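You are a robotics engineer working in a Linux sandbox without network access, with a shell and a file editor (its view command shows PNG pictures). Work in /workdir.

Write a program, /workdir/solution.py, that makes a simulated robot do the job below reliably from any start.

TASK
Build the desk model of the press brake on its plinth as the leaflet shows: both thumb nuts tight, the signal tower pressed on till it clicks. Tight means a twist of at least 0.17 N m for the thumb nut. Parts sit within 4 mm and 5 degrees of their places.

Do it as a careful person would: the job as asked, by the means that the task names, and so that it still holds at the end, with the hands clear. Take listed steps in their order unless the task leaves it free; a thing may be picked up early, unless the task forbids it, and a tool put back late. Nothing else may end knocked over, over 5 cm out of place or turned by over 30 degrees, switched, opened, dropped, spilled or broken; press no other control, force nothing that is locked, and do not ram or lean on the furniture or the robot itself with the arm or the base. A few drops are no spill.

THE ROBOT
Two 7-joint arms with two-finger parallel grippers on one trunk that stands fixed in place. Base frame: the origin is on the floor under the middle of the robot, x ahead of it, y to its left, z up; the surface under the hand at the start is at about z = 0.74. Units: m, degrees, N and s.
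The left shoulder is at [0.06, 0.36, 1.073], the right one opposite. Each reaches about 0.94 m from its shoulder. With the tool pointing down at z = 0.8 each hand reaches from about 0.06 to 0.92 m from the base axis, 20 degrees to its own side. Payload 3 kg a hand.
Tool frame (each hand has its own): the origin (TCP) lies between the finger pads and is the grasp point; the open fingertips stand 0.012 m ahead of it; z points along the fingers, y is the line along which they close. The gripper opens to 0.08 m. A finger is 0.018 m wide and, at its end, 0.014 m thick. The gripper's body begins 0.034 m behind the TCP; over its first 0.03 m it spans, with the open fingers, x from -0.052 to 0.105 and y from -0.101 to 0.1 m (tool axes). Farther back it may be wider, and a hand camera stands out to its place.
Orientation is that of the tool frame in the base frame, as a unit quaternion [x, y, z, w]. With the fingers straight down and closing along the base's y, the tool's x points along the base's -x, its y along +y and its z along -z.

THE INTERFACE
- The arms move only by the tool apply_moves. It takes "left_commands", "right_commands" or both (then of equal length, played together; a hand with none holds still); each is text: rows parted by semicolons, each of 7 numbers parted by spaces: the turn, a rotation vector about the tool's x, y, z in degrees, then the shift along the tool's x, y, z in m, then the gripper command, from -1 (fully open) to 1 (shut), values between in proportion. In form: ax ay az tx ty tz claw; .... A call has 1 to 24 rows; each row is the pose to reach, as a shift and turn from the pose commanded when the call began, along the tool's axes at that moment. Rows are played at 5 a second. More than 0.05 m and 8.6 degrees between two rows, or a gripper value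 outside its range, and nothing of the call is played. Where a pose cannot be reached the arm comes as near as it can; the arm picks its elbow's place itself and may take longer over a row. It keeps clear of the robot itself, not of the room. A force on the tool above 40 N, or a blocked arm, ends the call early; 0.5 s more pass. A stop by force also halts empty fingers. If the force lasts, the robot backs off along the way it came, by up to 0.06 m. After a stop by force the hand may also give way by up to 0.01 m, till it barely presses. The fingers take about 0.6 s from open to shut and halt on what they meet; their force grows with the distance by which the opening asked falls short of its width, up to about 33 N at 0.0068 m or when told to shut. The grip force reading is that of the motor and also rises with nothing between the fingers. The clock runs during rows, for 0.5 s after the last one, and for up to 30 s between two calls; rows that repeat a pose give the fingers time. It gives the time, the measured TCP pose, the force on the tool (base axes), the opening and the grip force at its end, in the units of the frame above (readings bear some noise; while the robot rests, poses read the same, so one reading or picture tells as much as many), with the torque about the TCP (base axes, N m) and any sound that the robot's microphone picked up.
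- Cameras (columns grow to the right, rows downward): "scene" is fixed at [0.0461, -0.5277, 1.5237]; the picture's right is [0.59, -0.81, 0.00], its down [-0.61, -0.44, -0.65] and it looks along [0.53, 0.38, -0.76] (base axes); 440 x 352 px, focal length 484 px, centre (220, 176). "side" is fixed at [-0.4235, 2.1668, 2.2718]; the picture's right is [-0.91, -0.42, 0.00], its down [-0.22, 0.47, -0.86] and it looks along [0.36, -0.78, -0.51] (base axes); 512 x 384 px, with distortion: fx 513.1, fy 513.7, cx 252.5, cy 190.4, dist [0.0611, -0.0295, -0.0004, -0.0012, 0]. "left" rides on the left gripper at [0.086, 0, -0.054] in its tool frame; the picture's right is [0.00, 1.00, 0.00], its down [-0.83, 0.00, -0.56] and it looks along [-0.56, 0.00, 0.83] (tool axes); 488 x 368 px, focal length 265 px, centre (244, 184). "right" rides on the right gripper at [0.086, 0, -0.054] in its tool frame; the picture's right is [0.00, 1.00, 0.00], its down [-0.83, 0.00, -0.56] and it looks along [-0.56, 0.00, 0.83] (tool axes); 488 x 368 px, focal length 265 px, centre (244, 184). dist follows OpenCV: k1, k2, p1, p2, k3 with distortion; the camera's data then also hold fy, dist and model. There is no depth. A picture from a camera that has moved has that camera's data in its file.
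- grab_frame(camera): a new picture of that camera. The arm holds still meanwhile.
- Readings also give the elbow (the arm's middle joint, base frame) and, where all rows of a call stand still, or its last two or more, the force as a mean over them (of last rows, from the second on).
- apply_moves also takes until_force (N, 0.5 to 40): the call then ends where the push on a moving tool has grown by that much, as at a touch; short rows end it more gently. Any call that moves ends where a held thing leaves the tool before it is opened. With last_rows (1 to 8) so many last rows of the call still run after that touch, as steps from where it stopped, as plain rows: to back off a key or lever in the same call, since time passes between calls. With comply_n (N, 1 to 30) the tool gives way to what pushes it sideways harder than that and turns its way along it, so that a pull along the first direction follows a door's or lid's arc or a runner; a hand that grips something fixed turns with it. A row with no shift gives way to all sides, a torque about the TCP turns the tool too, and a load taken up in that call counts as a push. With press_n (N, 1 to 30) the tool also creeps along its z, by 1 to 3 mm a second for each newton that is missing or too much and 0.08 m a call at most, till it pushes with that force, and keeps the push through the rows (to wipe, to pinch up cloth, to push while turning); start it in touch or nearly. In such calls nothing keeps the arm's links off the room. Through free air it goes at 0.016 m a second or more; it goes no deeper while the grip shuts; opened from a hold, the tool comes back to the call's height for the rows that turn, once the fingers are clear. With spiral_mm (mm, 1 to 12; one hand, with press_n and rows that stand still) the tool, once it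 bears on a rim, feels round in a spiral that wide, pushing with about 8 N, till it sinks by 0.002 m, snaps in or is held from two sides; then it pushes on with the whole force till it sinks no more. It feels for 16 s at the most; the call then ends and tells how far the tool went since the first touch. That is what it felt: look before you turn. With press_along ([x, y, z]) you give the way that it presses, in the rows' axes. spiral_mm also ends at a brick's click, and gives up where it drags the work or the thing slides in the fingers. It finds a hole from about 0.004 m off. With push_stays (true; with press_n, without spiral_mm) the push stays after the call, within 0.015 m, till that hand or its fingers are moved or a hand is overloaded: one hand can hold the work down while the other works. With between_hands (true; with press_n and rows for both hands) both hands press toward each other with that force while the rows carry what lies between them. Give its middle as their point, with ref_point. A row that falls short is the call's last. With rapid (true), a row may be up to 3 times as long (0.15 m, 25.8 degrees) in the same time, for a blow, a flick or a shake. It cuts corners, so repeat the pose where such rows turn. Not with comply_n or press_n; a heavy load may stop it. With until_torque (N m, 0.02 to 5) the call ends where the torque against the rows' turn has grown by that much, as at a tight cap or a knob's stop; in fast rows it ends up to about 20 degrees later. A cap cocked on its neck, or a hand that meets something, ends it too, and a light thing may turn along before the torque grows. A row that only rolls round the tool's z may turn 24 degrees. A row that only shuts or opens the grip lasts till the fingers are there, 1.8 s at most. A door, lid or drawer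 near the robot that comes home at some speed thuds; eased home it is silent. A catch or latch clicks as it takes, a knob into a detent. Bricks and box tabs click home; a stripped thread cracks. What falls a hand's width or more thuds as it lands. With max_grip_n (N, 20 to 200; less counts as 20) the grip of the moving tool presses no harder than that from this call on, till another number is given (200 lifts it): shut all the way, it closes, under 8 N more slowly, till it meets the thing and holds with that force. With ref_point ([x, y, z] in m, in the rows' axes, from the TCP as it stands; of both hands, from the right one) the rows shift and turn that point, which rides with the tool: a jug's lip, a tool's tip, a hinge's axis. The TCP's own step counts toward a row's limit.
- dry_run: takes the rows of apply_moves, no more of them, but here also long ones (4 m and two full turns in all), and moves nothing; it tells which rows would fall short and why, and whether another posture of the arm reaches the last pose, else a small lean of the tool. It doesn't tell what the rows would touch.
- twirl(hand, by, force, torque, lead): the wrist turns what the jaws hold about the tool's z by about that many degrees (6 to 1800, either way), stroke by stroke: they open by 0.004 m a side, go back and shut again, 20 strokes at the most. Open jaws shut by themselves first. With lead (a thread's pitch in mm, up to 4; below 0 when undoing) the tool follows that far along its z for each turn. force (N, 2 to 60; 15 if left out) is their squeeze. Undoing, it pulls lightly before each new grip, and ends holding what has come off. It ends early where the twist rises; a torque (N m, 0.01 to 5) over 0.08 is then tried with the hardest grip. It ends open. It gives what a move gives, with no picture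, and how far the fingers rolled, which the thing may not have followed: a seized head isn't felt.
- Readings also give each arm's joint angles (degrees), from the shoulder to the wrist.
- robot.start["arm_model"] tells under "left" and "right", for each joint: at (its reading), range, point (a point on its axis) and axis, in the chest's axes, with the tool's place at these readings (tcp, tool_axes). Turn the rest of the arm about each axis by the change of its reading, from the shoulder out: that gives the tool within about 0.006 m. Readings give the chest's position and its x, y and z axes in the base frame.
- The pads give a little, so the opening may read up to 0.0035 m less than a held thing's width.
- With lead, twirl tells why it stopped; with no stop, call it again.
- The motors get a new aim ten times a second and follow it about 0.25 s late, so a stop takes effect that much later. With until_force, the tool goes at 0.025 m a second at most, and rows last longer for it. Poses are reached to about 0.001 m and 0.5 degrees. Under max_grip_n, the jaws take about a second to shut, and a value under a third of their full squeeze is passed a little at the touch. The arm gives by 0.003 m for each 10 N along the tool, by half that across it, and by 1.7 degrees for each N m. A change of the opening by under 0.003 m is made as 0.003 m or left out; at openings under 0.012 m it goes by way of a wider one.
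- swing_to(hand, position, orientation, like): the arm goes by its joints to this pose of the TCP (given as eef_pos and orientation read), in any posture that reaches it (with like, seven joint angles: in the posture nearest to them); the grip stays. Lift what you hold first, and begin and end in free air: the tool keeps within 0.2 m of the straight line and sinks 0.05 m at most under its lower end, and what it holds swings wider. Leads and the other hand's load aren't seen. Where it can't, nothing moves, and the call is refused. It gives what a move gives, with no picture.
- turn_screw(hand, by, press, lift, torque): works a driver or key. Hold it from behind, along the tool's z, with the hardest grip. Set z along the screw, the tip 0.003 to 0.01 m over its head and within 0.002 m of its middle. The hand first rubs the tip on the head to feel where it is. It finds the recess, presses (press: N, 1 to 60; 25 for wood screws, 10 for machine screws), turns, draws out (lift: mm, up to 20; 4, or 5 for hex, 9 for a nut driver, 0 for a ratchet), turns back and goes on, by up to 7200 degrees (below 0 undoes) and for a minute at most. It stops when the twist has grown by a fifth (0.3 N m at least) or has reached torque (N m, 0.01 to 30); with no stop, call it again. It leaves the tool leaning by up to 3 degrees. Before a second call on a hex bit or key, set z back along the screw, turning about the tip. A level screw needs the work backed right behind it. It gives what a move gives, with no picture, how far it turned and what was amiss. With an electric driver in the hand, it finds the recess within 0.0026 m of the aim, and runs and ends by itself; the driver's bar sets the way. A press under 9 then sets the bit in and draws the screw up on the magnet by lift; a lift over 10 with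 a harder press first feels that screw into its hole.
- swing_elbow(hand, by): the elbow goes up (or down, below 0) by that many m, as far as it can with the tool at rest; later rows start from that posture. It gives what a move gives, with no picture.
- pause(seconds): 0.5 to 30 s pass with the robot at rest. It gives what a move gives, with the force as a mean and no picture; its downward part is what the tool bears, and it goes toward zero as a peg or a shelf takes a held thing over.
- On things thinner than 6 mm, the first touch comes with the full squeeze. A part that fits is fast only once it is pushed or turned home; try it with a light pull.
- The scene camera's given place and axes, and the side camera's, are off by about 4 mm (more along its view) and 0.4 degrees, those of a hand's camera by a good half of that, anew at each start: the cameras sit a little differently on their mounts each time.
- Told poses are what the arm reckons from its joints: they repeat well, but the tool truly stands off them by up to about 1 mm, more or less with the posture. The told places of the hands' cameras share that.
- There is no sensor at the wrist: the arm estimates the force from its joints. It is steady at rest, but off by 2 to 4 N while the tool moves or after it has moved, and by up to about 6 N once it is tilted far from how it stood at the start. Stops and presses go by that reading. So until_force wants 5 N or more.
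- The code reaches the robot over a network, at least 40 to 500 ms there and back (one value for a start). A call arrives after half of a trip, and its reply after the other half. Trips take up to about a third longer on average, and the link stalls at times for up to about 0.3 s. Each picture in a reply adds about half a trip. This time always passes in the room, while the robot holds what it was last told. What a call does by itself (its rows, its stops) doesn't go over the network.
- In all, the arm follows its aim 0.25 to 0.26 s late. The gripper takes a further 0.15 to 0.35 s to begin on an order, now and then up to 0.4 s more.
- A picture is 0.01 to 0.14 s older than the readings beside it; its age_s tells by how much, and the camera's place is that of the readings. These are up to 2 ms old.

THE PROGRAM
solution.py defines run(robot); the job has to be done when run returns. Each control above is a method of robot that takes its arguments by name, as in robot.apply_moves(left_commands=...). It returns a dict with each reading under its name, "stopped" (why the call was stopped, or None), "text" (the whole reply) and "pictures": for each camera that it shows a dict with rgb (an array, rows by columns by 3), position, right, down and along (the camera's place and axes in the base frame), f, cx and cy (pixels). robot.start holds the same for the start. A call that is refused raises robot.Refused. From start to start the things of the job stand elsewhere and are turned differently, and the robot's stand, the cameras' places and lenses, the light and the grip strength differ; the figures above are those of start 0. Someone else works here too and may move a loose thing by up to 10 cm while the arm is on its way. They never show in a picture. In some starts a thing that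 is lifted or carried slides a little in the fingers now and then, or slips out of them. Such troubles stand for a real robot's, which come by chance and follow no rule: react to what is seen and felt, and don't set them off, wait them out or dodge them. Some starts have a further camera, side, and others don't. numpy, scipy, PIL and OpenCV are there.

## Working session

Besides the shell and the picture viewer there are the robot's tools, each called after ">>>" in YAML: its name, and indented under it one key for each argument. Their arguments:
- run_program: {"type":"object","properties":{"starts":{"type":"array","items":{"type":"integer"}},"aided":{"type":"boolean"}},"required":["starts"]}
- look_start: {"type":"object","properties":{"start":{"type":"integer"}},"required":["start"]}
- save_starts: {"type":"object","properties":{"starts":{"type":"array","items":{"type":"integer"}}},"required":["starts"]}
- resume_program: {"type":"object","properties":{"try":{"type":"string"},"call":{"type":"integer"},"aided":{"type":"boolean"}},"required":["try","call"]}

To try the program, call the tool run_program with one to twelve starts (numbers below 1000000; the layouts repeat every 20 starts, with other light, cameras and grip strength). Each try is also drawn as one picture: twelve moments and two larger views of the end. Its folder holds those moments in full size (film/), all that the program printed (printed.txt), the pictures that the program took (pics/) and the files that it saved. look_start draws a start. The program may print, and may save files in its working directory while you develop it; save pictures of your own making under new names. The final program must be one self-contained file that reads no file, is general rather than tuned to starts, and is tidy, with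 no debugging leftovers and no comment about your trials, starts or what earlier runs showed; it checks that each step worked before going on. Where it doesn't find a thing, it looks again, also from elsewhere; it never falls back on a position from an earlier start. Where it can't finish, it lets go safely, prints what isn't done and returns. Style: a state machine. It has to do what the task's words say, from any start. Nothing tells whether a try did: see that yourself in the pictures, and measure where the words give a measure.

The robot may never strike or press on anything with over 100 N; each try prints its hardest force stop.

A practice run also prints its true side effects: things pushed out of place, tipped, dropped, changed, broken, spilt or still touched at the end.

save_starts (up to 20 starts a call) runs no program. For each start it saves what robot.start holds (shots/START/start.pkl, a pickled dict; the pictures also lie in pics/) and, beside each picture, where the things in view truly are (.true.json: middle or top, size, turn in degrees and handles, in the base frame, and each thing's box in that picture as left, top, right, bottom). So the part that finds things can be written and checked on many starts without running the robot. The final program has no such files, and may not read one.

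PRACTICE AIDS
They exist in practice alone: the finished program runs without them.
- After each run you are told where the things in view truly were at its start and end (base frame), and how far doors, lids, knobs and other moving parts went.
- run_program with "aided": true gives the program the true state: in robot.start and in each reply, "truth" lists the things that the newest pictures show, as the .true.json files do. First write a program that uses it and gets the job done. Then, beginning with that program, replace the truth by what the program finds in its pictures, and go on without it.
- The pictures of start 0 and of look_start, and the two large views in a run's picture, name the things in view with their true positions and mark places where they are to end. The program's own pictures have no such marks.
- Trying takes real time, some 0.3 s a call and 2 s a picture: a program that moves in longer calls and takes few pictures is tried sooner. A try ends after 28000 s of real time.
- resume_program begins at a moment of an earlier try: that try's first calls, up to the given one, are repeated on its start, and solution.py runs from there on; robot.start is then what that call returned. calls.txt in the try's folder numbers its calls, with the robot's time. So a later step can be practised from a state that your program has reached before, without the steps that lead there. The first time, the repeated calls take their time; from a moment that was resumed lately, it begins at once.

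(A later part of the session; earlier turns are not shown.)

```bash
cd /workdir && cat src/d_arm.py src/e_bench.py
```

```text
# ---------------------------------------------------------------- the arms

DOWN = turn("y", 180)
LENS = pose((0.086, 0, -0.054)) @ turn("y", -34.2) @ turn("z", 90)
FULL_OPENING = 0.08
FINGERTIP = 0.012
RELEASE_ROOM = 6 * MM
UPPER_ARM, FOREARM = 0.327, 0.393


def tool(position, yaw=0.0, pitch=0.0):
    """Fingers down, the camera toward the robot at yaw 0; pitch swings the fingers away from the camera."""
    return pose(position) @ turn("z", yaw) @ turn("y", -pitch) @ DOWN


def backed(target, distance):
    return target @ shift(z=-distance)


def withdrawn(target, distance):
    """The pose as nearly above the target as the fingers get without a move along the line on which they close."""
    return pose(distance * unit(UP - target[2, 1] * target[:3, 1])) @ target


def looking(target, distance, yaw, pitch):
    """The tool pose whose camera has the target a little above the middle of its picture."""
    result = tool((0, 0, 0), yaw, pitch)
    return pose(target - apply(result @ LENS, [0, -0.12 * distance, distance])) @ result


class Arm:
    """One arm. Its poses are true ones: what the joints tell, put right by the bias that the camera found."""

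    def __init__(self, robot, side):
        self.robot, self.side = robot, side
        self.sign = 1 if side == "left" else -1
        self.shoulder = np.add(robot.start["chest position"], robot.start["arm_model"][side]["point"][0])
        self.other = None
        self.reply = robot.start
        self.bias = np.zeros(3)
        self.mount = np.eye(4)
        self.woods = []
        self.sounds = ""
        self.commanded = self.told
        self.asked_opening = FULL_OPENING
        self.rest = tool((0.6, 0.39 * self.sign, 1.24))

    def read(self, name):
        return self.reply[f"{self.side}_{name}"]

    @property
    def told(self):
        return pose(self.read("eef_pos"), Rotation.from_quat(self.read("orientation")).as_matrix())

    @property
    def pose(self):
        return pose(self.bias) @ self.told

    @property
    def aim(self):
        return pose(self.bias) @ self.commanded

    @property
    def at_rest(self):
        return gap(self.aim, self.rest)[0] < 0.02

    def joints(self, target):
        """The elbow, standing as high as it can, the wrist, and the direction from the wrist to the tool's axis."""
        knuckle, axis, elbow = apply(target, [0, 0, -0.207]), target[:3, 2], self.shoulder
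        for _ in range(2):
            outward = unit(knuckle - elbow - (knuckle - elbow) @ axis * axis)
            line = knuckle - 0.088 * outward - self.shoulder
            length, along = np.linalg.norm(line), unit(line)
            ahead = np.clip((length ** 2 + UPPER_ARM ** 2 - FOREARM ** 2) / (2 * length), -UPPER_ARM, UPPER_ARM)
            elbow = self.shoulder + ahead * along + np.sqrt(UPPER_ARM ** 2 - ahead ** 2) * unit(UP - along[2] * along)
        return elbow, self.shoulder + line, outward

    def bulk(self, target, opening):
        """Middles and half sizes, in the tool's frame, of boxes round the fingers (six), hand, wrist and forearm."""
        half = opening / 2 / MM
        boxes = [(-10, 10, side * (half + inner), side * (half + outer), back, front) for side in (1, -1)
                 for inner, outer, back, front in ((0, 14, -6, 12), (9, 20, -16, -6), (10, 25.5, -37, -16))]
        ends = np.reshape(boxes + HAND, (-1, 3, 2)) * MM
        elbow, wrist, outward = self.joints(target)
        joints = wrist + np.vstack([np.outer([-0.06, 0.06], np.cross(target[:3, 2], outward)),
                                    np.outer([0.25, 0.5, 0.75], elbow - wrist)])
        return (np.vstack([ends.mean(2), apply(inverse(target), joints)]),
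                np.vstack([np.ptp(ends, axis=2) / 2, np.full((2, 3), 0.05), np.full((3, 3), 0.06)]))

    def hull(self, target, opening, margin=0.0):
        """Points all over the outside of those boxes, in the base frame."""
        middles, halves = self.bulk(target, opening)
        return apply(target, np.vstack(middles[:, None] + (halves[:, None] + margin) * BOX_LATTICE))

    @property
    def cloud(self):
        return self.hull(self.aim, FULL_OPENING, 0.015)

    def strain(self, target):
        """How near a pose is to the end of the arm's length or of its last joint's turn: 1 is at the end."""
        _, wrist, outward = self.joints(target)
        roll = np.degrees(np.arctan2(-outward @ target[:3, 1], -outward @ target[:3, 0]))
        stretch = np.linalg.norm(wrist - self.shoulder)
        straight = unit(wrist - self.shoulder) @ target[:3, 2]
        return max((stretch - 0.61) / 0.1, (abs(wrap(roll + 45 * self.sign)) - 110) / 45, (straight - 0.6) / 0.3, 0)

    def highest(self, target, height):
        """The pose straight above the target that is as near to the height as the arm reaches."""
        above = (raised(target, rise) for rise in np.arange(height - target[2, 3], 0, -0.01))
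        return next((top for top in above if self.strain(top) <= 1), target)

    def twist(self, target):
        """The tool's yaw, counted the way round that the last joint can go."""
        x, y = target[:2, 3] - self.shoulder[:2]
        middle = np.degrees(np.arctan2(y, x)) - 45 * self.sign
        return middle + wrap(heading(target @ DOWN) - middle)

    def path(self, start, goal, step, degrees=7.5):
        """Evenly spaced poses along a straight line, without the start."""
        ends = []
        for end in (start, goal):
            twist = self.twist(end)
            ends.append(np.r_[offset(end @ DOWN @ turn("z", -twist)), np.radians(twist)])
        change = ends[1] - ends[0]
        count = max(np.linalg.norm(change[:3]) / step, np.degrees(np.linalg.norm(change[3:])) / degrees, 1)
        between = np.linspace(ends[0], ends[1], int(np.ceil(count)) + 1)[1:]
        return [nudge(values) @ turn("z", np.degrees(values[6])) @ DOWN for values in between]

    def rows(self, poses):
        claw = 1 - 2 * self.asked_opening / FULL_OPENING
        changes = np.array([offset(inverse(self.aim) @ target) for target in poses])
        changes[:, 5] = np.unwrap(changes[:, 5])
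        text = "; ".join(" ".join(f"{value:.5f}" for value in (*np.degrees(change[3:]), *change[:3], claw))
                         for change in changes)
        return {f"{self.side}_commands": text}

    def go(self, *goals, step=0.04, hold=0, **options):
        """Moves through the goals. Tells whether the tool went all the way."""
        poses = [self.aim]
        for goal in goals:
            poses += self.path(poses[-1], goal, step)
        poses = poses[1:] + poses[-1:] * hold
        return all(self.play(poses[first:first + 24], **options) for first in range(0, len(poses), 24))

    def play(self, poses, **options):
        self.reply = self.robot.apply_moves(**self.rows(poses), **options)
        self.sounds += str(self.reply.get("heard", ""))
        self.commanded = pose(-self.bias) @ poses[-1]
        distance, angle = gap(self.commanded, self.told)
        arrived = not self.reply["stopped"] and distance < 4 * MM and angle < 3
        weight = 0.25 if arrived and "press_n" not in options else 1.0
        self.commanded = self.commanded @ nudge(weight * offset(inverse(self.commanded) @ self.told))
        return arrived

    def sweep(self, *goals, step=0.04):
        """A long move through free air. The elbow, which sags sideways over such moves, is raised after it."""
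        arrived = self.go(*goals, step=step, hold=3)
        sideways = unit(np.cross(self.joints(self.aim)[1] - self.shoulder, UP))
        if abs((self.read("elbow") - self.shoulder) @ sideways) > 0.03:
            self.reply = self.robot.swing_elbow(hand=self.side, by=0.1)
            self.go(self.aim, hold=1)
        return arrived

    def roll(self, degrees, position, rate=23.0, **options):
        """Turns the tool about its own axis on its way to a position close by. Tells whether it went all the way."""
        shares = np.linspace(0, 1, int(abs(degrees) / rate) + 2)[1:]
        return self.play([pose(share * (position - self.aim[:3, 3])) @ self.aim @ turn("z", share * degrees)
                          for share in shares], **options)

    def roll_room(self):
        """How far the last joint can turn the tool back (below 0) and on."""
        return np.array([-140, 140]) + self.sign * (self.read("joint angles")[6] + 45)

    def set_opening(self, opening):
        self.asked_opening = min(opening, FULL_OPENING)
        self.go(hold=2)

    def loosen(self, width):
        self.set_opening(max(self.read("opening"), width) + RELEASE_ROOM)

    def holds(self, width):
        return max(1.2 * MM, width - 3.6 * MM) < self.read("opening") < width + 1.5 * MM

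    def look(self):
        picture = self.robot.grab_frame(camera=self.side)["pictures"][self.side]
        return View(picture, self, self.other)
# ---------------------------------------------------------------- what stands on the table

LEAST_MATCH = 0.22
GOOD_MATCH = 0.33


class Bench:
    """Everything on the table, as far as the cameras have found it."""

    def __init__(self):
        self.plinth, self.racks, self.leaflet, self.steps = make_kit()
        self.parts = [part for step in self.steps for part in step]
        self.things = [self.plinth, *self.racks, self.leaflet, *self.parts]
        self.table = None

    @property
    def model(self):
        return self.group(self.plinth)

    def group(self, thing):
        """The thing and the parts that stand in it."""
        return [thing] + [part for part in self.parts if (self.plinth if part.fitted else part.rack) is thing]

    def obstacles(self, *without):
        return np.vstack([np.zeros((0, 3))]
                         + [thing.cloud for thing in self.things if thing.pose is not None and thing not in without])

    def outlook(self, part):
        """The obstacles as they will stand when it is the part's turn."""
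        earlier = self.parts[:self.parts.index(part)]
        return np.vstack([self.obstacles(part, *earlier)]
                         + [apply(self.plinth.pose @ other.seat, other.kind.cloud) for other in earlier])

    def is_on_table(self, point):
        return ((self.table[0] < point[:2]) & (point[:2] < self.table[1])).all()

    def put(self, thing, frame):
        thing.pose = frame
        for part in self.group(thing)[1:]:
            part.pose = None if frame is None else frame @ (part.seat if part.fitted else part.berth)

    def match(self, things, views):
        """How well the views bear the things out where they are believed to be, from 0 to 1."""
        return edge_match(things, views, self.things) * colour_match(things, views, self.things)

    def sighting(self, thing, views, frame, bounds, pivot):
        """The match and the pose of the thing as the views show it, starting from the frame."""
        self.put(thing, frame)
        align(self.group(thing), views, self.things, bounds, pivot)
        return self.match(self.group(thing), views), thing.pose

    def standing(self, thing, views, before):
        """Sightings of a thing that stands on the table, turned about as it was before if that is known."""
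        kind, chart = thing.kind, Chart(views, self.things)
        resting = kind.on_table(pose(-kind.middle))
        self.put(thing, resting)
        yaws = range(-120, -59, 4) if kind is LEAFLET else range(0, kind.symmetry or 1, 8)
        doubt = {PLINTH: 180, HOUSING: 45}.get(kind, 360)
        if before is not None:
            yaws, doubt = heading(before) + np.arange(-64, 65, 8), 360
        length, width, _ = np.ptp(thing.cloud, axis=0) / MM
        bounds = slack(4 + length / 9, 4 + width / 9, yaw=min(25, 1.5 / kind.size))
        for guess, yaw in itertools.product(chart.guesses(self.group(thing), yaws, self.table), range(0, 360, doubt)):
            pivot = guess @ turn("z", yaw)
            yield self.sighting(thing, views, pivot @ resting, bounds, pivot)
        if before is not None:
            yield self.sighting(thing, views, before, slack(12, 12, yaw=12), before)

    def astray(self, part, views, before):
        """Sightings of a part that may lie anyhow, near where it was before if that is known."""
        kind, hunt = part.kind, Hunt(part.kind, views, self.things, self.table)
        area = self.table if before is None else np.clip(before[:2, 3] + [[-0.2], [0.2]], *self.table)
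        for frame in hunt.likeliest(area):
            middle, standing = frame @ pose(kind.middle), part.berth is None and kind.elevation(frame) < 3 * MM
            if standing and lean(frame) < 8:
                frame = kind.on_table(pose(middle[:3, 3]) @ turn("z", heading(frame)) @ pose(-kind.middle))
                yield self.sighting(part, views, frame, slack(2, 2, yaw=3), frame)
            else:
                score, frame = self.sighting(part, views, frame, slack(1, 1, 1, 1.5, 1.5, 1.5), middle)
                yield score, frame if kind.turns else frame @ turn("z", np.degrees(np.arctan2(frame[2, 1], frame[2, 0])))

    def search(self, thing, views, sightings, least=LEAST_MATCH):
        """Looks for the thing afresh and takes the best of its sightings. Tells whether it was found."""
        before = thing.pose
        self.put(thing, None)
        self.put(thing, max([(least, None), *sightings(thing, views, before)], key=itemgetter(0))[1])
        return thing.pose is not None

    def recognise(self, thing, views):
        """Looks for the thing near where it is believed to be. Tells whether it was found."""
        before, middle = thing.pose, thing.middle
        turns = thing.kind.turns or abs(before[2, 2]) < 0.9
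        score, found = self.sighting(thing, views, before, slack(24, 24, yaw=20 * turns), pose(middle))
        if score > GOOD_MATCH and np.linalg.norm(thing.middle - middle) < 0.02 and gap(before, found)[1] < 16:
            return True
        self.put(thing, before)
        return False

    def locate_model(self, own, witness):
        """Fits the model to the working hand's view, and the other hand's view to the model."""
        self.put(self.plinth, PLINTH.on_table(self.plinth.pose))
        align(self.model, [own, witness], self.things, slack(10, 10, yaw=5))
        if self.match(self.model, [own, witness]) < GOOD_MATCH:
            return False
        places = []
        for view in (witness, own):
            align(self.model, [view], self.things, slack(1.5, 1.5, 0.8, yaw=0.5))
            places.append(self.plinth.pose)
        witness.told_camera = places[1] @ inverse(places[0]) @ witness.told_camera
        return True

    def locate_seat(self, part, views):
        """The part's place, shifted with the play of the parts that are to bear it."""
        nominal, changes = self.plinth.pose @ part.seat, []
        for bearer in part.bearers:
            if bearer is not self.plinth:
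                align([bearer], views, self.things, slack(0.6, 0.6, roll=0.6, pitch=0.6 * (bearer.kind is POST)))
            changes.append(offset(inverse(nominal) @ bearer.pose @ inverse(bearer.seat) @ part.seat))
        return nominal @ nudge(np.mean(changes, 0) * (1, 1, 0, 0, 0, 1))

    def check_hold(self, part, views, tool_pose, pinched):
        """Finds how the part sits between the fingers, in case it has slid, tipped or swivelled."""
        gripped, turns = part.pose, part.kind.turns
        tip, swivel = (8, 12) if pinched and turns else (0.5, 20 if part.kind is PANEL else 0.5 * turns)
        align([part], views, self.things, slack(0.8, 0.8, 0.6, min(tip, 2), 0.6, min(swivel, 2)), tool_pose)
        steady, score = part.pose, self.match([part], views)
        part.pose = gripped
        align([part], views, self.things, slack(14, 0.8, 28, tip, 25, swivel), tool_pose)
        align([part], views, self.things, slack(3, 0.5, 3, 0.3, 4, 0.3 * turns), tool_pose)
        if self.match([part], views) < score * 1.1:
            part.pose = steady

    def find_at_seat(self, part, views):
        """Finds how the part sits in or near its place on the model. Tells whether it is seen there."""
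        seat, turns = self.plinth.pose @ part.seat, part.kind.turns
        part.pose = seat
        align([part], views, self.things, slack(1.2, 1.2, 0.8, 1, 1, turns))
        near, score = part.pose, self.match([part], views)
        part.pose = seat
        align([part], views, self.things, slack(10, 10, 14, 10, 10, 10 * turns))
        if self.match([part], views) < score * 1.15:
            part.pose = near
        return self.match([part], views) > GOOD_MATCH

    def is_seated(self, part):
        misses = np.linalg.norm(apply(part.pose - self.plinth.pose @ part.seat, part.kind.corners), axis=1)
        return misses.mean() < 3.5 * MM and misses.max() < 5.5 * MM
```

```bash
cd /workdir && cat src/f_plan.py
```

```text
# ---------------------------------------------------------------- planning

PITCHES = (0, 8, -8, 16, -16, 27, -27, 40, -40)
SKEWS = [(0, 0), (0, 8), (0, -8), (20, 0), (-20, 0), (0, 15), (0, -15), *itertools.product((20, -20), (15, -15))]
MEETING = (0.58, 0.0, 1.06)
HAND_OVER_COST = 3
HIGHEST_WAY = 1.13
FINGER_ROOM = 16 * MM
PINCH_ROOM = 10 * MM
SAFE_ROOM = 20 * MM
SLIDE = 25 * MM
HOVER = 45 * MM
DRAG_LENGTH = 45 * MM


class Purpose(Enum):
    FIT = auto()
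    SET_ASIDE = auto()
    TOW = auto()
    DRAG = auto()
    HAND_OVER = auto()


@dataclass
class Plan:
    """One arm takes a part at start and brings it to goal, where in a hand-over the sequel begins.

    reach, grip: the tool's pose in the part's frame before and after the fingers shut; a loose part turns to suit them
    pinched: the part is taken as it happens to lie, not by one of its usual grips
    """
    cost: float
    part: Thing
    arm: Arm
    start: np.ndarray
    reach: np.ndarray
    grip: np.ndarray
    width: float
    pinched: bool = False
    purpose: Purpose = None
    goal: np.ndarray = None
    sequel: "Plan" = None

    @property
    def opening(self):
        return self.width + (PINCH_ROOM if self.pinched else FINGER_ROOM)

    @property
    def end(self):
        return self.sequel.end if self.sequel else self.goal


def cheapest(plans):
    return min((plan for plan in plans if plan and plan.cost < np.inf), key=attrgetter("cost"), default=None)


def near(points, frame):
    return points[np.linalg.norm(points[:, :2] - frame[:2, 3], axis=1) < 0.25]


def clears_palm(kind, grip):
    return apply(inverse(grip), kind.corners)[:, 2].min() > -0.03


def grips(kind, purpose):
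    """The cost, the tool's pose in the part's frame and the width of each way to hold it from above, cheapest first."""
    places = HANDLES[kind] if purpose is Purpose.TOW else kind.grips
    pitches = (0,) if purpose is Purpose.FIT and kind is NUT else PITCHES
    flips = (0, 180) if kind.symmetry == 360 or purpose is Purpose.TOW else (0,)
    options = []
    for (rank, (x, z, width, *yaw)), pitch, flip in itertools.product(enumerate(places), pitches, flips):
        grip = tool(np.multiply((x, 0, z + min(abs(pitch) / 8, 3)), MM), sum(yaw) + flip, pitch)
        if clears_palm(kind, grip):
            options.append((0.4 * rank + abs(pitch) / 15, grip, width * MM))
    return sorted(options, key=itemgetter(0))


def tip_height(target, opening, world):
    """How high the fingertips stay above the table and the boards while they shut."""
    reach = opening / 2 + 0.014
    tips = apply(target, list(itertools.product((-0.008, 0.008), np.linspace(-reach, reach, 5), [FINGERTIP])))
    return (tips[:, 2] - floor(tips, world, 2 * MM)).min()


def bite(points):
    """The y of the middle and the width of what the fingers meet among points in the tool's frame; how weak it is."""
    points = points[(np.abs(points[:, 0]) < 11 * MM) & (np.abs(points[:, 2] - 2 * MM) < 12 * MM)]
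    low, high = points[:, 1].min(initial=1), points[:, 1].max(initial=-1)
    points = points[(np.abs(points[:, 0]) < 8 * MM) & (np.abs(points[:, 2] - 3 * MM) < 8 * MM)]
    pads, weakness = [points[np.abs(points[:, 1] - side) < 0.25 * MM][:, ::2] for side in (low, high)], np.inf
    if all(map(len, pads)) and 2 * MM < high - low < FULL_OPENING - PINCH_ROOM:
        first, last = np.maximum(*(pad.min(0) for pad in pads)), np.minimum(*(pad.max(0) for pad in pads))
        if (last - first).min() > -0.5 * MM and (last - first).max() > 4 * MM:
            weakness = 8 * MM / (FINGERTIP - first[1]) + 16 * MM / np.linalg.norm(last - first)
    return (low + high) / 2, high - low, weakness


def pinches(kind, start, world):
    """For each way to come at a part as it lies: the cost, tool pose and width of its grips, from deep to shallow."""
    surface = np.vstack([samples[0] for prism in kind.prisms for samples in (prism.edges(UP, 2 * MM), prism.faces(2 * MM))])
    spins = range(0, 90, 15) if not kind.turns and abs(start[2, 2]) > 0.9 else [0]
    for spin, axis, pitch in itertools.product(spins, range(3), PITCHES):
        closing = (start @ turn("z", spin))[:3, axis]
        if abs(closing[2]) > 0.8:
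            continue
        yaw, roll = np.degrees([np.arctan2(-closing[0], closing[1]), -np.arcsin(closing[2])])
        frame = tool(apply(start, kind.middle), yaw) @ turn("x", roll) @ turn("y", pitch)
        local = apply(inverse(frame) @ start, surface)
        for x in 7 * MM * np.unique(np.round(local[:, 0] / (7 * MM))):
            strip, depths = local[np.abs(local[:, 0] - x) < 11 * MM], {}
            for z in strip[:, 2].min() + np.multiply((12, 6, 0, -5), MM):
                y, width, _ = bite(strip - (x, 0, z))
                touch = z - tip_height(frame @ shift(x, y, z), width + PINCH_ROOM, world) / frame[2, 2]
                z = min(z, touch + (1.5 if touch + FINGERTIP - strip[:, 2].min() < 8 * MM else -1.5) * MM)
                y, width, weakness = bite(strip - (x, 0, z))
                if weakness < np.inf:
                    cost = weakness + np.hypot(pitch, roll) / 15 + np.hypot(x, y) / 0.05
                    depths[round(z, 3)] = cost, inverse(start) @ frame @ shift(x, y, z), width
            yield list(depths.values())


def room_round(frame, boxes, points):
    """The least distance, up to 3 cm, of the points from the boxes (each a middle and half sizes, in the frame)."""
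    room, local = 0.03, apply(inverse(frame), points)
    for middle, half_size in boxes:
        level = local[np.abs(local[:, 2] - middle[2]) < half_size[2] + room]
        room = np.linalg.norm(np.maximum(np.abs(level - middle) - half_size, 0), axis=1).min(initial=room)
    return room


class Planner:
    """Chooses arms, grips and ways that are in reach and clear of everything on the bench."""

    def __init__(self, bench, arms):
        self.bench, self.arms = bench, arms
        self.handy = set()
        self.letdowns = []

    def clearance(self, arm, target, opening, points):
        """The room round the arm. A wall may stand at the table's right edge; a drawn-back elbow swings out to it."""
        middles, halves = arm.bulk(target, opening)
        _, rightmost, lowest = (apply(target, middles) - halves @ np.abs(target[:3, :3]).T)[6:].min(0)
        x, y, _ = arm.joints(target)[0]
        rightmost = min(rightmost, y - 0.115 - 0.35 * max(0, arm.shoulder[0] + 0.08 - x))
        return min(room_round(target, zip(middles, halves), points),
                   lowest - TABLE_Z, rightmost - self.bench.table[0][1] - 0.01)

    def route(self, arm, goal, load=None):
        """The way up, across and down to the goal, as low as is safe, and its risk, which is 0 for a safe one."""
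        points = np.vstack([self.bench.obstacles(load), arm.other.cloud])
        opening, least, way = max(arm.read("opening"), arm.asked_opening), np.inf, None

        def risk(target):
            room = self.clearance(arm, target, opening, points)
            if load:
                box = load.kind.middle, np.ptp(load.kind.corners, axis=0) / 2 + SLIDE * UP
                room = min(room, room_round(target @ inverse(arm.pose) @ load.pose, [box], points))
            return max(0, 1 - room / SAFE_ROOM) ** 2 + 20 * max(0, arm.strain(target) - 1.02)

        heights = np.arange(min(max(arm.aim[2, 3], goal[2, 3]), 1.0), HIGHEST_WAY, 0.025)
        for inward, height in itertools.product((0, 0.07, 0.14, 0.21), heights):
            tops = [arm.highest(end, height) for end in (arm.aim, goal)]
            if inward:
                hub = np.array([0.55, 0.2 * arm.sign])
                tops[1:1] = [arm.highest(shift(*np.clip(hub - top[:2, 3], -inward, inward)) @ top, height) for top in tops]
            total = sum(risk(step) for a, b in zip(tops, tops[1:]) for step in [a, *arm.path(a, b, 0.03, 15)])
            if total < least:
                least, way = total, tops + [goal]
            if least == 0:
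                break
        return way, least

    def is_free(self, arm, target, points):
        return all(arm.strain(step) < 0.95 and self.clearance(arm, step, FULL_OPENING, points) > SAFE_ROOM
                   for step in (target, raised(target, 0.08)))

    def vantage(self, arm, point, yaw, distance=0.17, pitch=0):
        """A pose from which the arm's camera sees the point, as near to the one asked for as can be."""
        points = self.bench.obstacles()
        changes = itertools.product((1, 1.2, 1.45, 1.75, 2.1), range(-180, 180, 15), (0, 12, -12, 25, -25, 45))
        for farther, turned, tipped in sorted(changes, key=lambda c: 3 * c[0] + abs(c[1]) / 30 + abs(c[2]) / 20):
            target = looking(point, distance * farther, yaw + turned, pitch + tipped)
            if self.is_free(arm, target, points):
                return target
        return arm.rest

    def witness(self, plan):
        """The pose from which the idle hand's camera best sees the part, both in the fingers and at its goal."""
        arm, kind = plan.arm.other, plan.part.kind
        places = (plan.part.pose, plan.goal)
        drop = places[0][2, 3] - places[1][2, 3]
        points = np.vstack([self.bench.obstacles(), plan.arm.cloud, plan.arm.cloud - drop * UP])
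        solids = [(plan.arm.pose, hand(plan.width))] + [(thing.pose, thing.kind.prisms) for thing in self.bench.model]
        point = np.mean([apply(place, kind.middle) for place in places], 0)

        def merit(target):
            eye, total = (target @ LENS)[:3, 3], 0.0
            for weight, place in zip((2, 1), places):
                patches, normals = apply(place, kind.patches[::5]), kind.normals[::5] @ place[:3, :3].T
                total += weight * np.log(apparent_areas(patches, normals, eye) @ in_sight(patches, eye, solids) + 1e-5)
            return total + 2 * abs(unit(eye - point) @ plan.arm.pose[:3, 1])

        targets = []
        for yaw, pitch in itertools.product(range(-180, 180, 15), (0, 15, 30)):
            outward = (looking(point, distance, yaw, pitch) for distance in (0.2, 0.24, 0.28, 0.33, 0.39))
            targets += itertools.islice((target for target in outward if self.is_free(arm, target, points)), 1)
        targets.sort(key=merit, reverse=True)
        return next((target for target in targets if self.route(arm, target)[1] == 0), arm.rest)

    def effort(self, arm, target, opening, points):
        """The cost of working at a pose and of coming straight down to it; infinite where that can't be done."""
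        if target[1, 3] * arm.sign < -0.2 or target[2, 2] > -0.45:
            return np.inf
        strain = max(arm.strain(target), arm.strain(raised(target, 0.1)))
        if strain > 1:
            return np.inf
        room = min(self.clearance(arm, withdrawn(target, height), opening, points) for height in (0, 0.025))
        if room < 1.5 * MM:
            return np.inf
        failures = sum((np.abs(target - failed) < (0.1, 0.1, 0.1, 8 * MM)).all() for failed in self.letdowns)
        return (3 * max(0, strain - 0.7) + (max(0, 0.01 - room) / 0.004) ** 2 + abs(arm.twist(target)) / 360
                + 3 * abs(target[2, 1]) + 2 * failures ** 2)

    def take(self, arm, part, starts, grip, width, points, skews):
        """The first half of a plan: the easiest way for the arm to get the grip on the part, or None."""
        opening = width + FINGER_ROOM

        def option(start, yaw, roll):
            target = start @ grip @ turn("z", yaw) @ turn("x", roll)
            lift = max(0, 2 * MM - tip_height(target, opening, []))
            target = raised(target, lift)
            cost = self.effort(arm, target, opening, points) + lift / 0.004 + (abs(yaw) + abs(roll)) / 3
            return Plan(cost, part, arm, start, inverse(start) @ target, grip, width)

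        return next(filter(None, (cheapest(option(start, *skew) for start in starts) for skew in skews)), None)

    def leave(self, plan, purpose, goals, points):
        """The plan with its second half: the easiest of the goals; or None."""
        return cheapest(replace(plan, purpose=purpose, goal=goal,
                                cost=plan.cost + self.effort(plan.arm, goal @ plan.grip, plan.width + RELEASE_ROOM, points))
                        for goal in goals)

    def carry(self, purpose, part, start, goals, points):
        """The best plan to bring a part from start to one of the goals, or None."""
        kind, at_start, at_goal = part.kind, near(points, start), near(points, goals[0])
        starts = [start] if purpose is Purpose.TOW else kind.alike(start)
        skews = SKEWS if purpose is Purpose.SET_ASIDE else SKEWS[:1]
        best = None
        for (cost, grip, width), arm in itertools.product(grips(kind, purpose), self.arms):
            if best and cost >= best.cost:
                break
            if plan := self.take(arm, part, starts, grip, width, at_start, skews):
                plan.cost += cost
                best = cheapest([best, self.leave(plan, purpose, goals, at_goal)])
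        if part.fallen and start is part.pose:
            return cheapest([best] + [self.salvage(arm, purpose, part, goals, at_start, at_goal) for arm in self.arms])
        return best

    def slips_off(self, plan, place):
        """Whether the open fingers come and go without touching the part itself when it is in that place."""
        own = apply(place, plan.part.kind.cloud)
        return all(self.clearance(plan.arm, withdrawn(place @ plan.grip, height), plan.opening, own) > 2 * MM
                   for height in (0, 0.015, 0.03))

    def pick_ups(self, arm, part, start, points):
        """The first halves of the plans in which the arm picks a part up anyhow, cheapest first."""
        plans = []
        for depths, flip in itertools.product(pinches(part.kind, start, self.bench.things), (0, 180)):
            for cost, pinch, width in depths:
                grip = pinch @ turn("z", flip)
                plan = Plan(cost, part, arm, start, grip, grip, width, pinched=True)
                lift = max(0, 4 * MM - tip_height(start @ grip, plan.opening, self.bench.things))
                plan.cost += self.effort(arm, raised(start @ grip, lift), plan.opening, points)
                if plan.cost < np.inf and self.slips_off(plan, start):
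                    plans.append(plan)
                    break
        return sorted(plans, key=attrgetter("cost"))

    def take_overs(self, arm, part, goals, points):
        """The plans in which the arm fits a part that it is given."""
        for cost, grip, width in grips(part.kind, Purpose.FIT):
            if plan := self.leave(Plan(cost, part, arm, None, grip, grip, width), Purpose.FIT, goals, points):
                for turned in (turn("z", degrees) for degrees in range(0, 360, part.kind.symmetry or 90)):
                    yield replace(plan, reach=turned @ grip, grip=turned @ grip, goal=plan.goal @ turned.T)

    def salvage(self, arm, purpose, part, goals, at_start, at_goal):
        """The best plan in which the arm picks up a fallen part, to be passed on once or twice if need be; or None."""
        firsts, best = self.pick_ups(arm, part, part.pose, at_start), None
        for first in firsts if purpose is Purpose.SET_ASIDE or part.kind is not NUT else []:
            if (plan := self.leave(first, purpose, goals, at_goal)) and self.slips_off(plan, plan.goal):
                best = cheapest([best, replace(plan, cost=plan.cost + lean(plan.grip @ DOWN) / 15)])
        if purpose is Purpose.SET_ASIDE or not firsts:
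            return best
        best = self.relay(firsts, self.take_overs(arm.other, part, goals, at_goal), best)
        if not best and (lasts := list(self.take_overs(arm, part, goals, at_goal))):
            aloft = (pose(MEETING) @ turn("y", degrees) @ pose(-part.kind.middle) for degrees in (90, 180, 270))
            middles = [plan for start in aloft for plan in self.pick_ups(arm.other, part, start, at_goal[:0])[:60:2]]
            best = self.relay(firsts, filter(None, (self.relay([middle], lasts) for middle in middles)))
        return best

    def relay(self, firsts, seconds, best=None):
        """The best of the ways to join one of the first plans to one of the second, unless best is better."""
        for first, second in sorted(itertools.product(firsts, seconds), key=lambda pair: pair[0].cost + pair[1].cost):
            if not best or first.cost + second.cost + HAND_OVER_COST + 2 < best.cost:
                best = cheapest([best, self.meet(first, second)])
        return best

    def meet(self, first, second):
        """The two plans joined by a hand-over, the tools in a V and their cameras low; None if the hands would touch."""
        (x1, _, z1), (x2, _, z2) = first.grip[:3, :3].T, second.grip[:3, :3].T
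        if z1 @ z2 > 0.3:
            return None
        facing = Rotation.align_vectors([(0, second.arm.sign, 0), -UP], [z1 - z2, z1 + z2 + 0.3 * x1 + 0.2 * x2], (9, 1))
        meeting = pose(MEETING, facing[0].as_matrix()) @ pose(-first.part.kind.middle)
        for arm, target in ((plan.arm, meeting @ plan.grip) for plan in (first, second)):
            if arm.strain(target) > 0.5 or abs(arm.twist(target) * arm.sign + 70) > 115:
                return None
        cost = first.cost + second.cost + HAND_OVER_COST
        for plan, other, wider in ((second, first, FINGER_ROOM), (first, second, RELEASE_ROOM)):
            target, points = meeting @ plan.grip, other.arm.hull(meeting @ other.grip, other.width)
            for back, extra in ((0, 0), (0, wider), (0.02, wider)):
                room = self.clearance(plan.arm, backed(target, back), plan.width + extra, points)
                if room < 1.5 * MM:
                    return None
                cost += (max(0, 0.01 - room) / 0.006) ** 2
        return replace(first, cost=cost, purpose=Purpose.HAND_OVER, goal=meeting, sequel=replace(second, start=meeting))

    def fit(self, part, start, seat, points):
        return self.carry(Purpose.FIT, part, start, part.kind.alike(self.bench.plinth.pose @ seat), points)

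    def free_spots(self, kind, points):
        """Spots on the table with room for a part, the handiest first."""
        spots = np.array(list(itertools.product(np.arange(self.bench.table[0][0] + 0.02 + kind.size / 2, 0.76, 0.02),
                                                np.arange(-0.3, 0.31, 0.02))))
        room = cKDTree(points[:, :2]).query(spots)[0] - kind.size / 2
        spots, room = spots[room > 0.02], room[room > 0.02]
        one_sided = [max(arm.strain(tool((x, y, TABLE_Z))) for arm in self.arms) > 0.95 or abs(y) > 0.19 for x, y in spots]
        return spots[np.argsort(0.05 * np.abs(spots[:, 1]) + 0.1 * np.array(one_sided) - np.minimum(room, 0.07))]

    def refuge(self, plan):
        """Where a held part can be left: where it came from or, if that was the other hand, on the table."""
        kind = plan.part.kind
        if kind.elevation(plan.start) < MODEL_HEIGHT:
            return plan.start
        spot = next(iter(self.free_spots(kind, self.bench.obstacles(plan.part))), (0.55, 0.45))
        return kind.on_table(pose((*spot, 0), plan.goal[:3, :3]))

    def set_aside(self, part, keep_free=None):
        """A plan to stand a loose part on a free spot: off the points to keep free, else one it can be fitted from."""
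        bench, kind = self.bench, part.kind
        points, outlook = bench.obstacles(part), bench.outlook(part)
        for spot in self.free_spots(kind, np.vstack([points, outlook if keep_free is None else keep_free]))[:24:3]:
            goals = [kind.on_table(shift(*spot) @ turn("z", yaw)) for yaw in range(0, 360, 30)]
            plan = self.carry(Purpose.SET_ASIDE, part, part.pose, goals, points)
            if plan and (keep_free is not None or self.fit(part, plan.goal, part.seat, outlook)):
                return plan
        return None

    def drag(self, part):
        """A plan to pull a part that can't be gripped toward free room, with the shut fingertips on it; or None."""
        points, surface = self.bench.obstacles(part), apply(part.pose, part.kind.patches)
        spot = surface[np.linalg.norm(surface - surface.mean(0) - 0.03 * UP, axis=1).argmin()]
        walls, plans = cKDTree(points[points[:, 2] > surface[:, 2].max() - 4 * MM]), []
        points = near(points, part.pose)
        ways = [DRAG_LENGTH * turn("z", degrees)[:3, 0] for degrees in range(0, 360, 20)]
        crowding = [-np.log(np.clip([walls.query(surface + share * way)[0].min() for share in (0.2, 0.4, 0.7, 1)],
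                                    2 * MM, 0.2)).sum() for way in ways]
        for arm, yaw, pitch in itertools.product(self.arms, range(0, 360, 20), (0, 20, -20, 40, -40)):
            target = backed(tool(spot + 4 * MM * UP, yaw, pitch), FINGERTIP)
            cost, grip = self.effort(arm, target, 0, points) + abs(pitch) / 30, inverse(part.pose) @ target
            for way, crowded in zip(ways, crowding):
                if cost < np.inf and self.bench.is_on_table(spot + 2 * way):
                    plans.append(Plan(cost + 2 * crowded + way[0] / 0.02 + self.effort(arm, pose(way) @ target, 0, points), part, arm,
                                      part.pose, grip, grip, 0, True, Purpose.DRAG, pose(way) @ part.pose))
        return cheapest(plans)

    def overreach(self, plinth_pose):
        """The greatest strain that a part still to be fitted would ask of its arm with the plinth there."""
        strains = [0]
        for part in self.bench.parts:
            if not part.fitted:
                arms = [arm for arm, rack in zip(self.arms, self.bench.racks) if part.rack in (rack, None)]
                targets = [tool(apply(plinth_pose @ part.seat, (x * MM, 0, z * MM))) for x, z, *_ in part.kind.grips]
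                strains.append(min(max(arm.strain(target), arm.strain(raised(target, 0.1)))
                                   for arm in arms for target in targets))
        return max(strains)

    def tow(self):
        """A plan to slide the plinth into reach by a plate that stands in it, or first to clear its way."""
        bench, plinth = self.bench, self.bench.plinth
        others = [thing for thing in bench.things if thing.pose is not None and thing not in bench.model]
        options = []
        for way in itertools.product(np.arange(-0.2, 0.001, 0.01), np.arange(-0.1, 0.101, 0.01), [0]):
            if self.overreach(pose(way) @ plinth.pose) < 0.9 and (plinth.cloud[:, 0] + way[0]).min() > bench.table[0][0]:
                stages = [inverse(pose(np.multiply(way, part)) @ plinth.pose) for part in (0.33, 0.67, 1)]
                hit = [thing for thing in others if any(
                    (np.abs(apply(stage, thing.cloud)[:, :2]) < PLINTH.corners.max(0)[:2] + 0.012).all(1).any()
                    for stage in stages)]
                if all(thing in bench.parts and not thing.rack for thing in hit):
                    options.append((np.linalg.norm(way) + 0.06 * len(hit), way, hit))
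        if not options:
            return None
        _, way, hit = min(options, key=lambda option: option[0])
        handle = bench.model[-1]
        plan = self.carry(Purpose.TOW, handle, handle.pose, [pose(way) @ handle.pose], bench.obstacles(*bench.model, *hit))
        if plan and hit:
            return self.set_aside(hit[0], np.vstack([plinth.cloud + np.multiply(way, part) for part in (0.5, 1)]))
        return plan

    def prepare(self):
        """A plan to move a loose part that would be out of the hands' reach when its turn comes."""
        for part in self.bench.parts:
            if part.berth is None and part.pose is not None and not part.fitted and part not in self.handy:
                if self.fit(part, part.pose, part.seat, self.bench.outlook(part)):
                    self.handy.add(part)
                elif plan := self.set_aside(part):
                    return plan
        return None

    def next_plan(self, parts):
        """What to do next toward fitting the given parts, which belong to one step."""
        bench = self.bench
        if len(bench.model) == 3 and self.overreach(bench.plinth.pose) > 0.96 and (plan := self.tow()):
            return plan
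        if len(bench.model) > 2 and (plan := self.prepare()):
            return plan
        for part in sorted(parts, key=attrgetter("fallen"), reverse=True):
            twins = [twin for twin in parts if twin.kind is part.kind and twin.fallen >= part.fallen]
            if plan := cheapest(self.fit(twin, twin.pose, part.seat, bench.obstacles(twin)) for twin in twins):
                part.seat = plan.part.seat
                plan.part.seat = inverse(bench.plinth.pose) @ plan.end
                return plan
        if len(bench.model) == 2 and self.overreach(bench.plinth.pose) > 0.9 and (plan := self.tow()):
            return plan
        return cheapest(self.drag(part) for part in parts if not part.rack)
```

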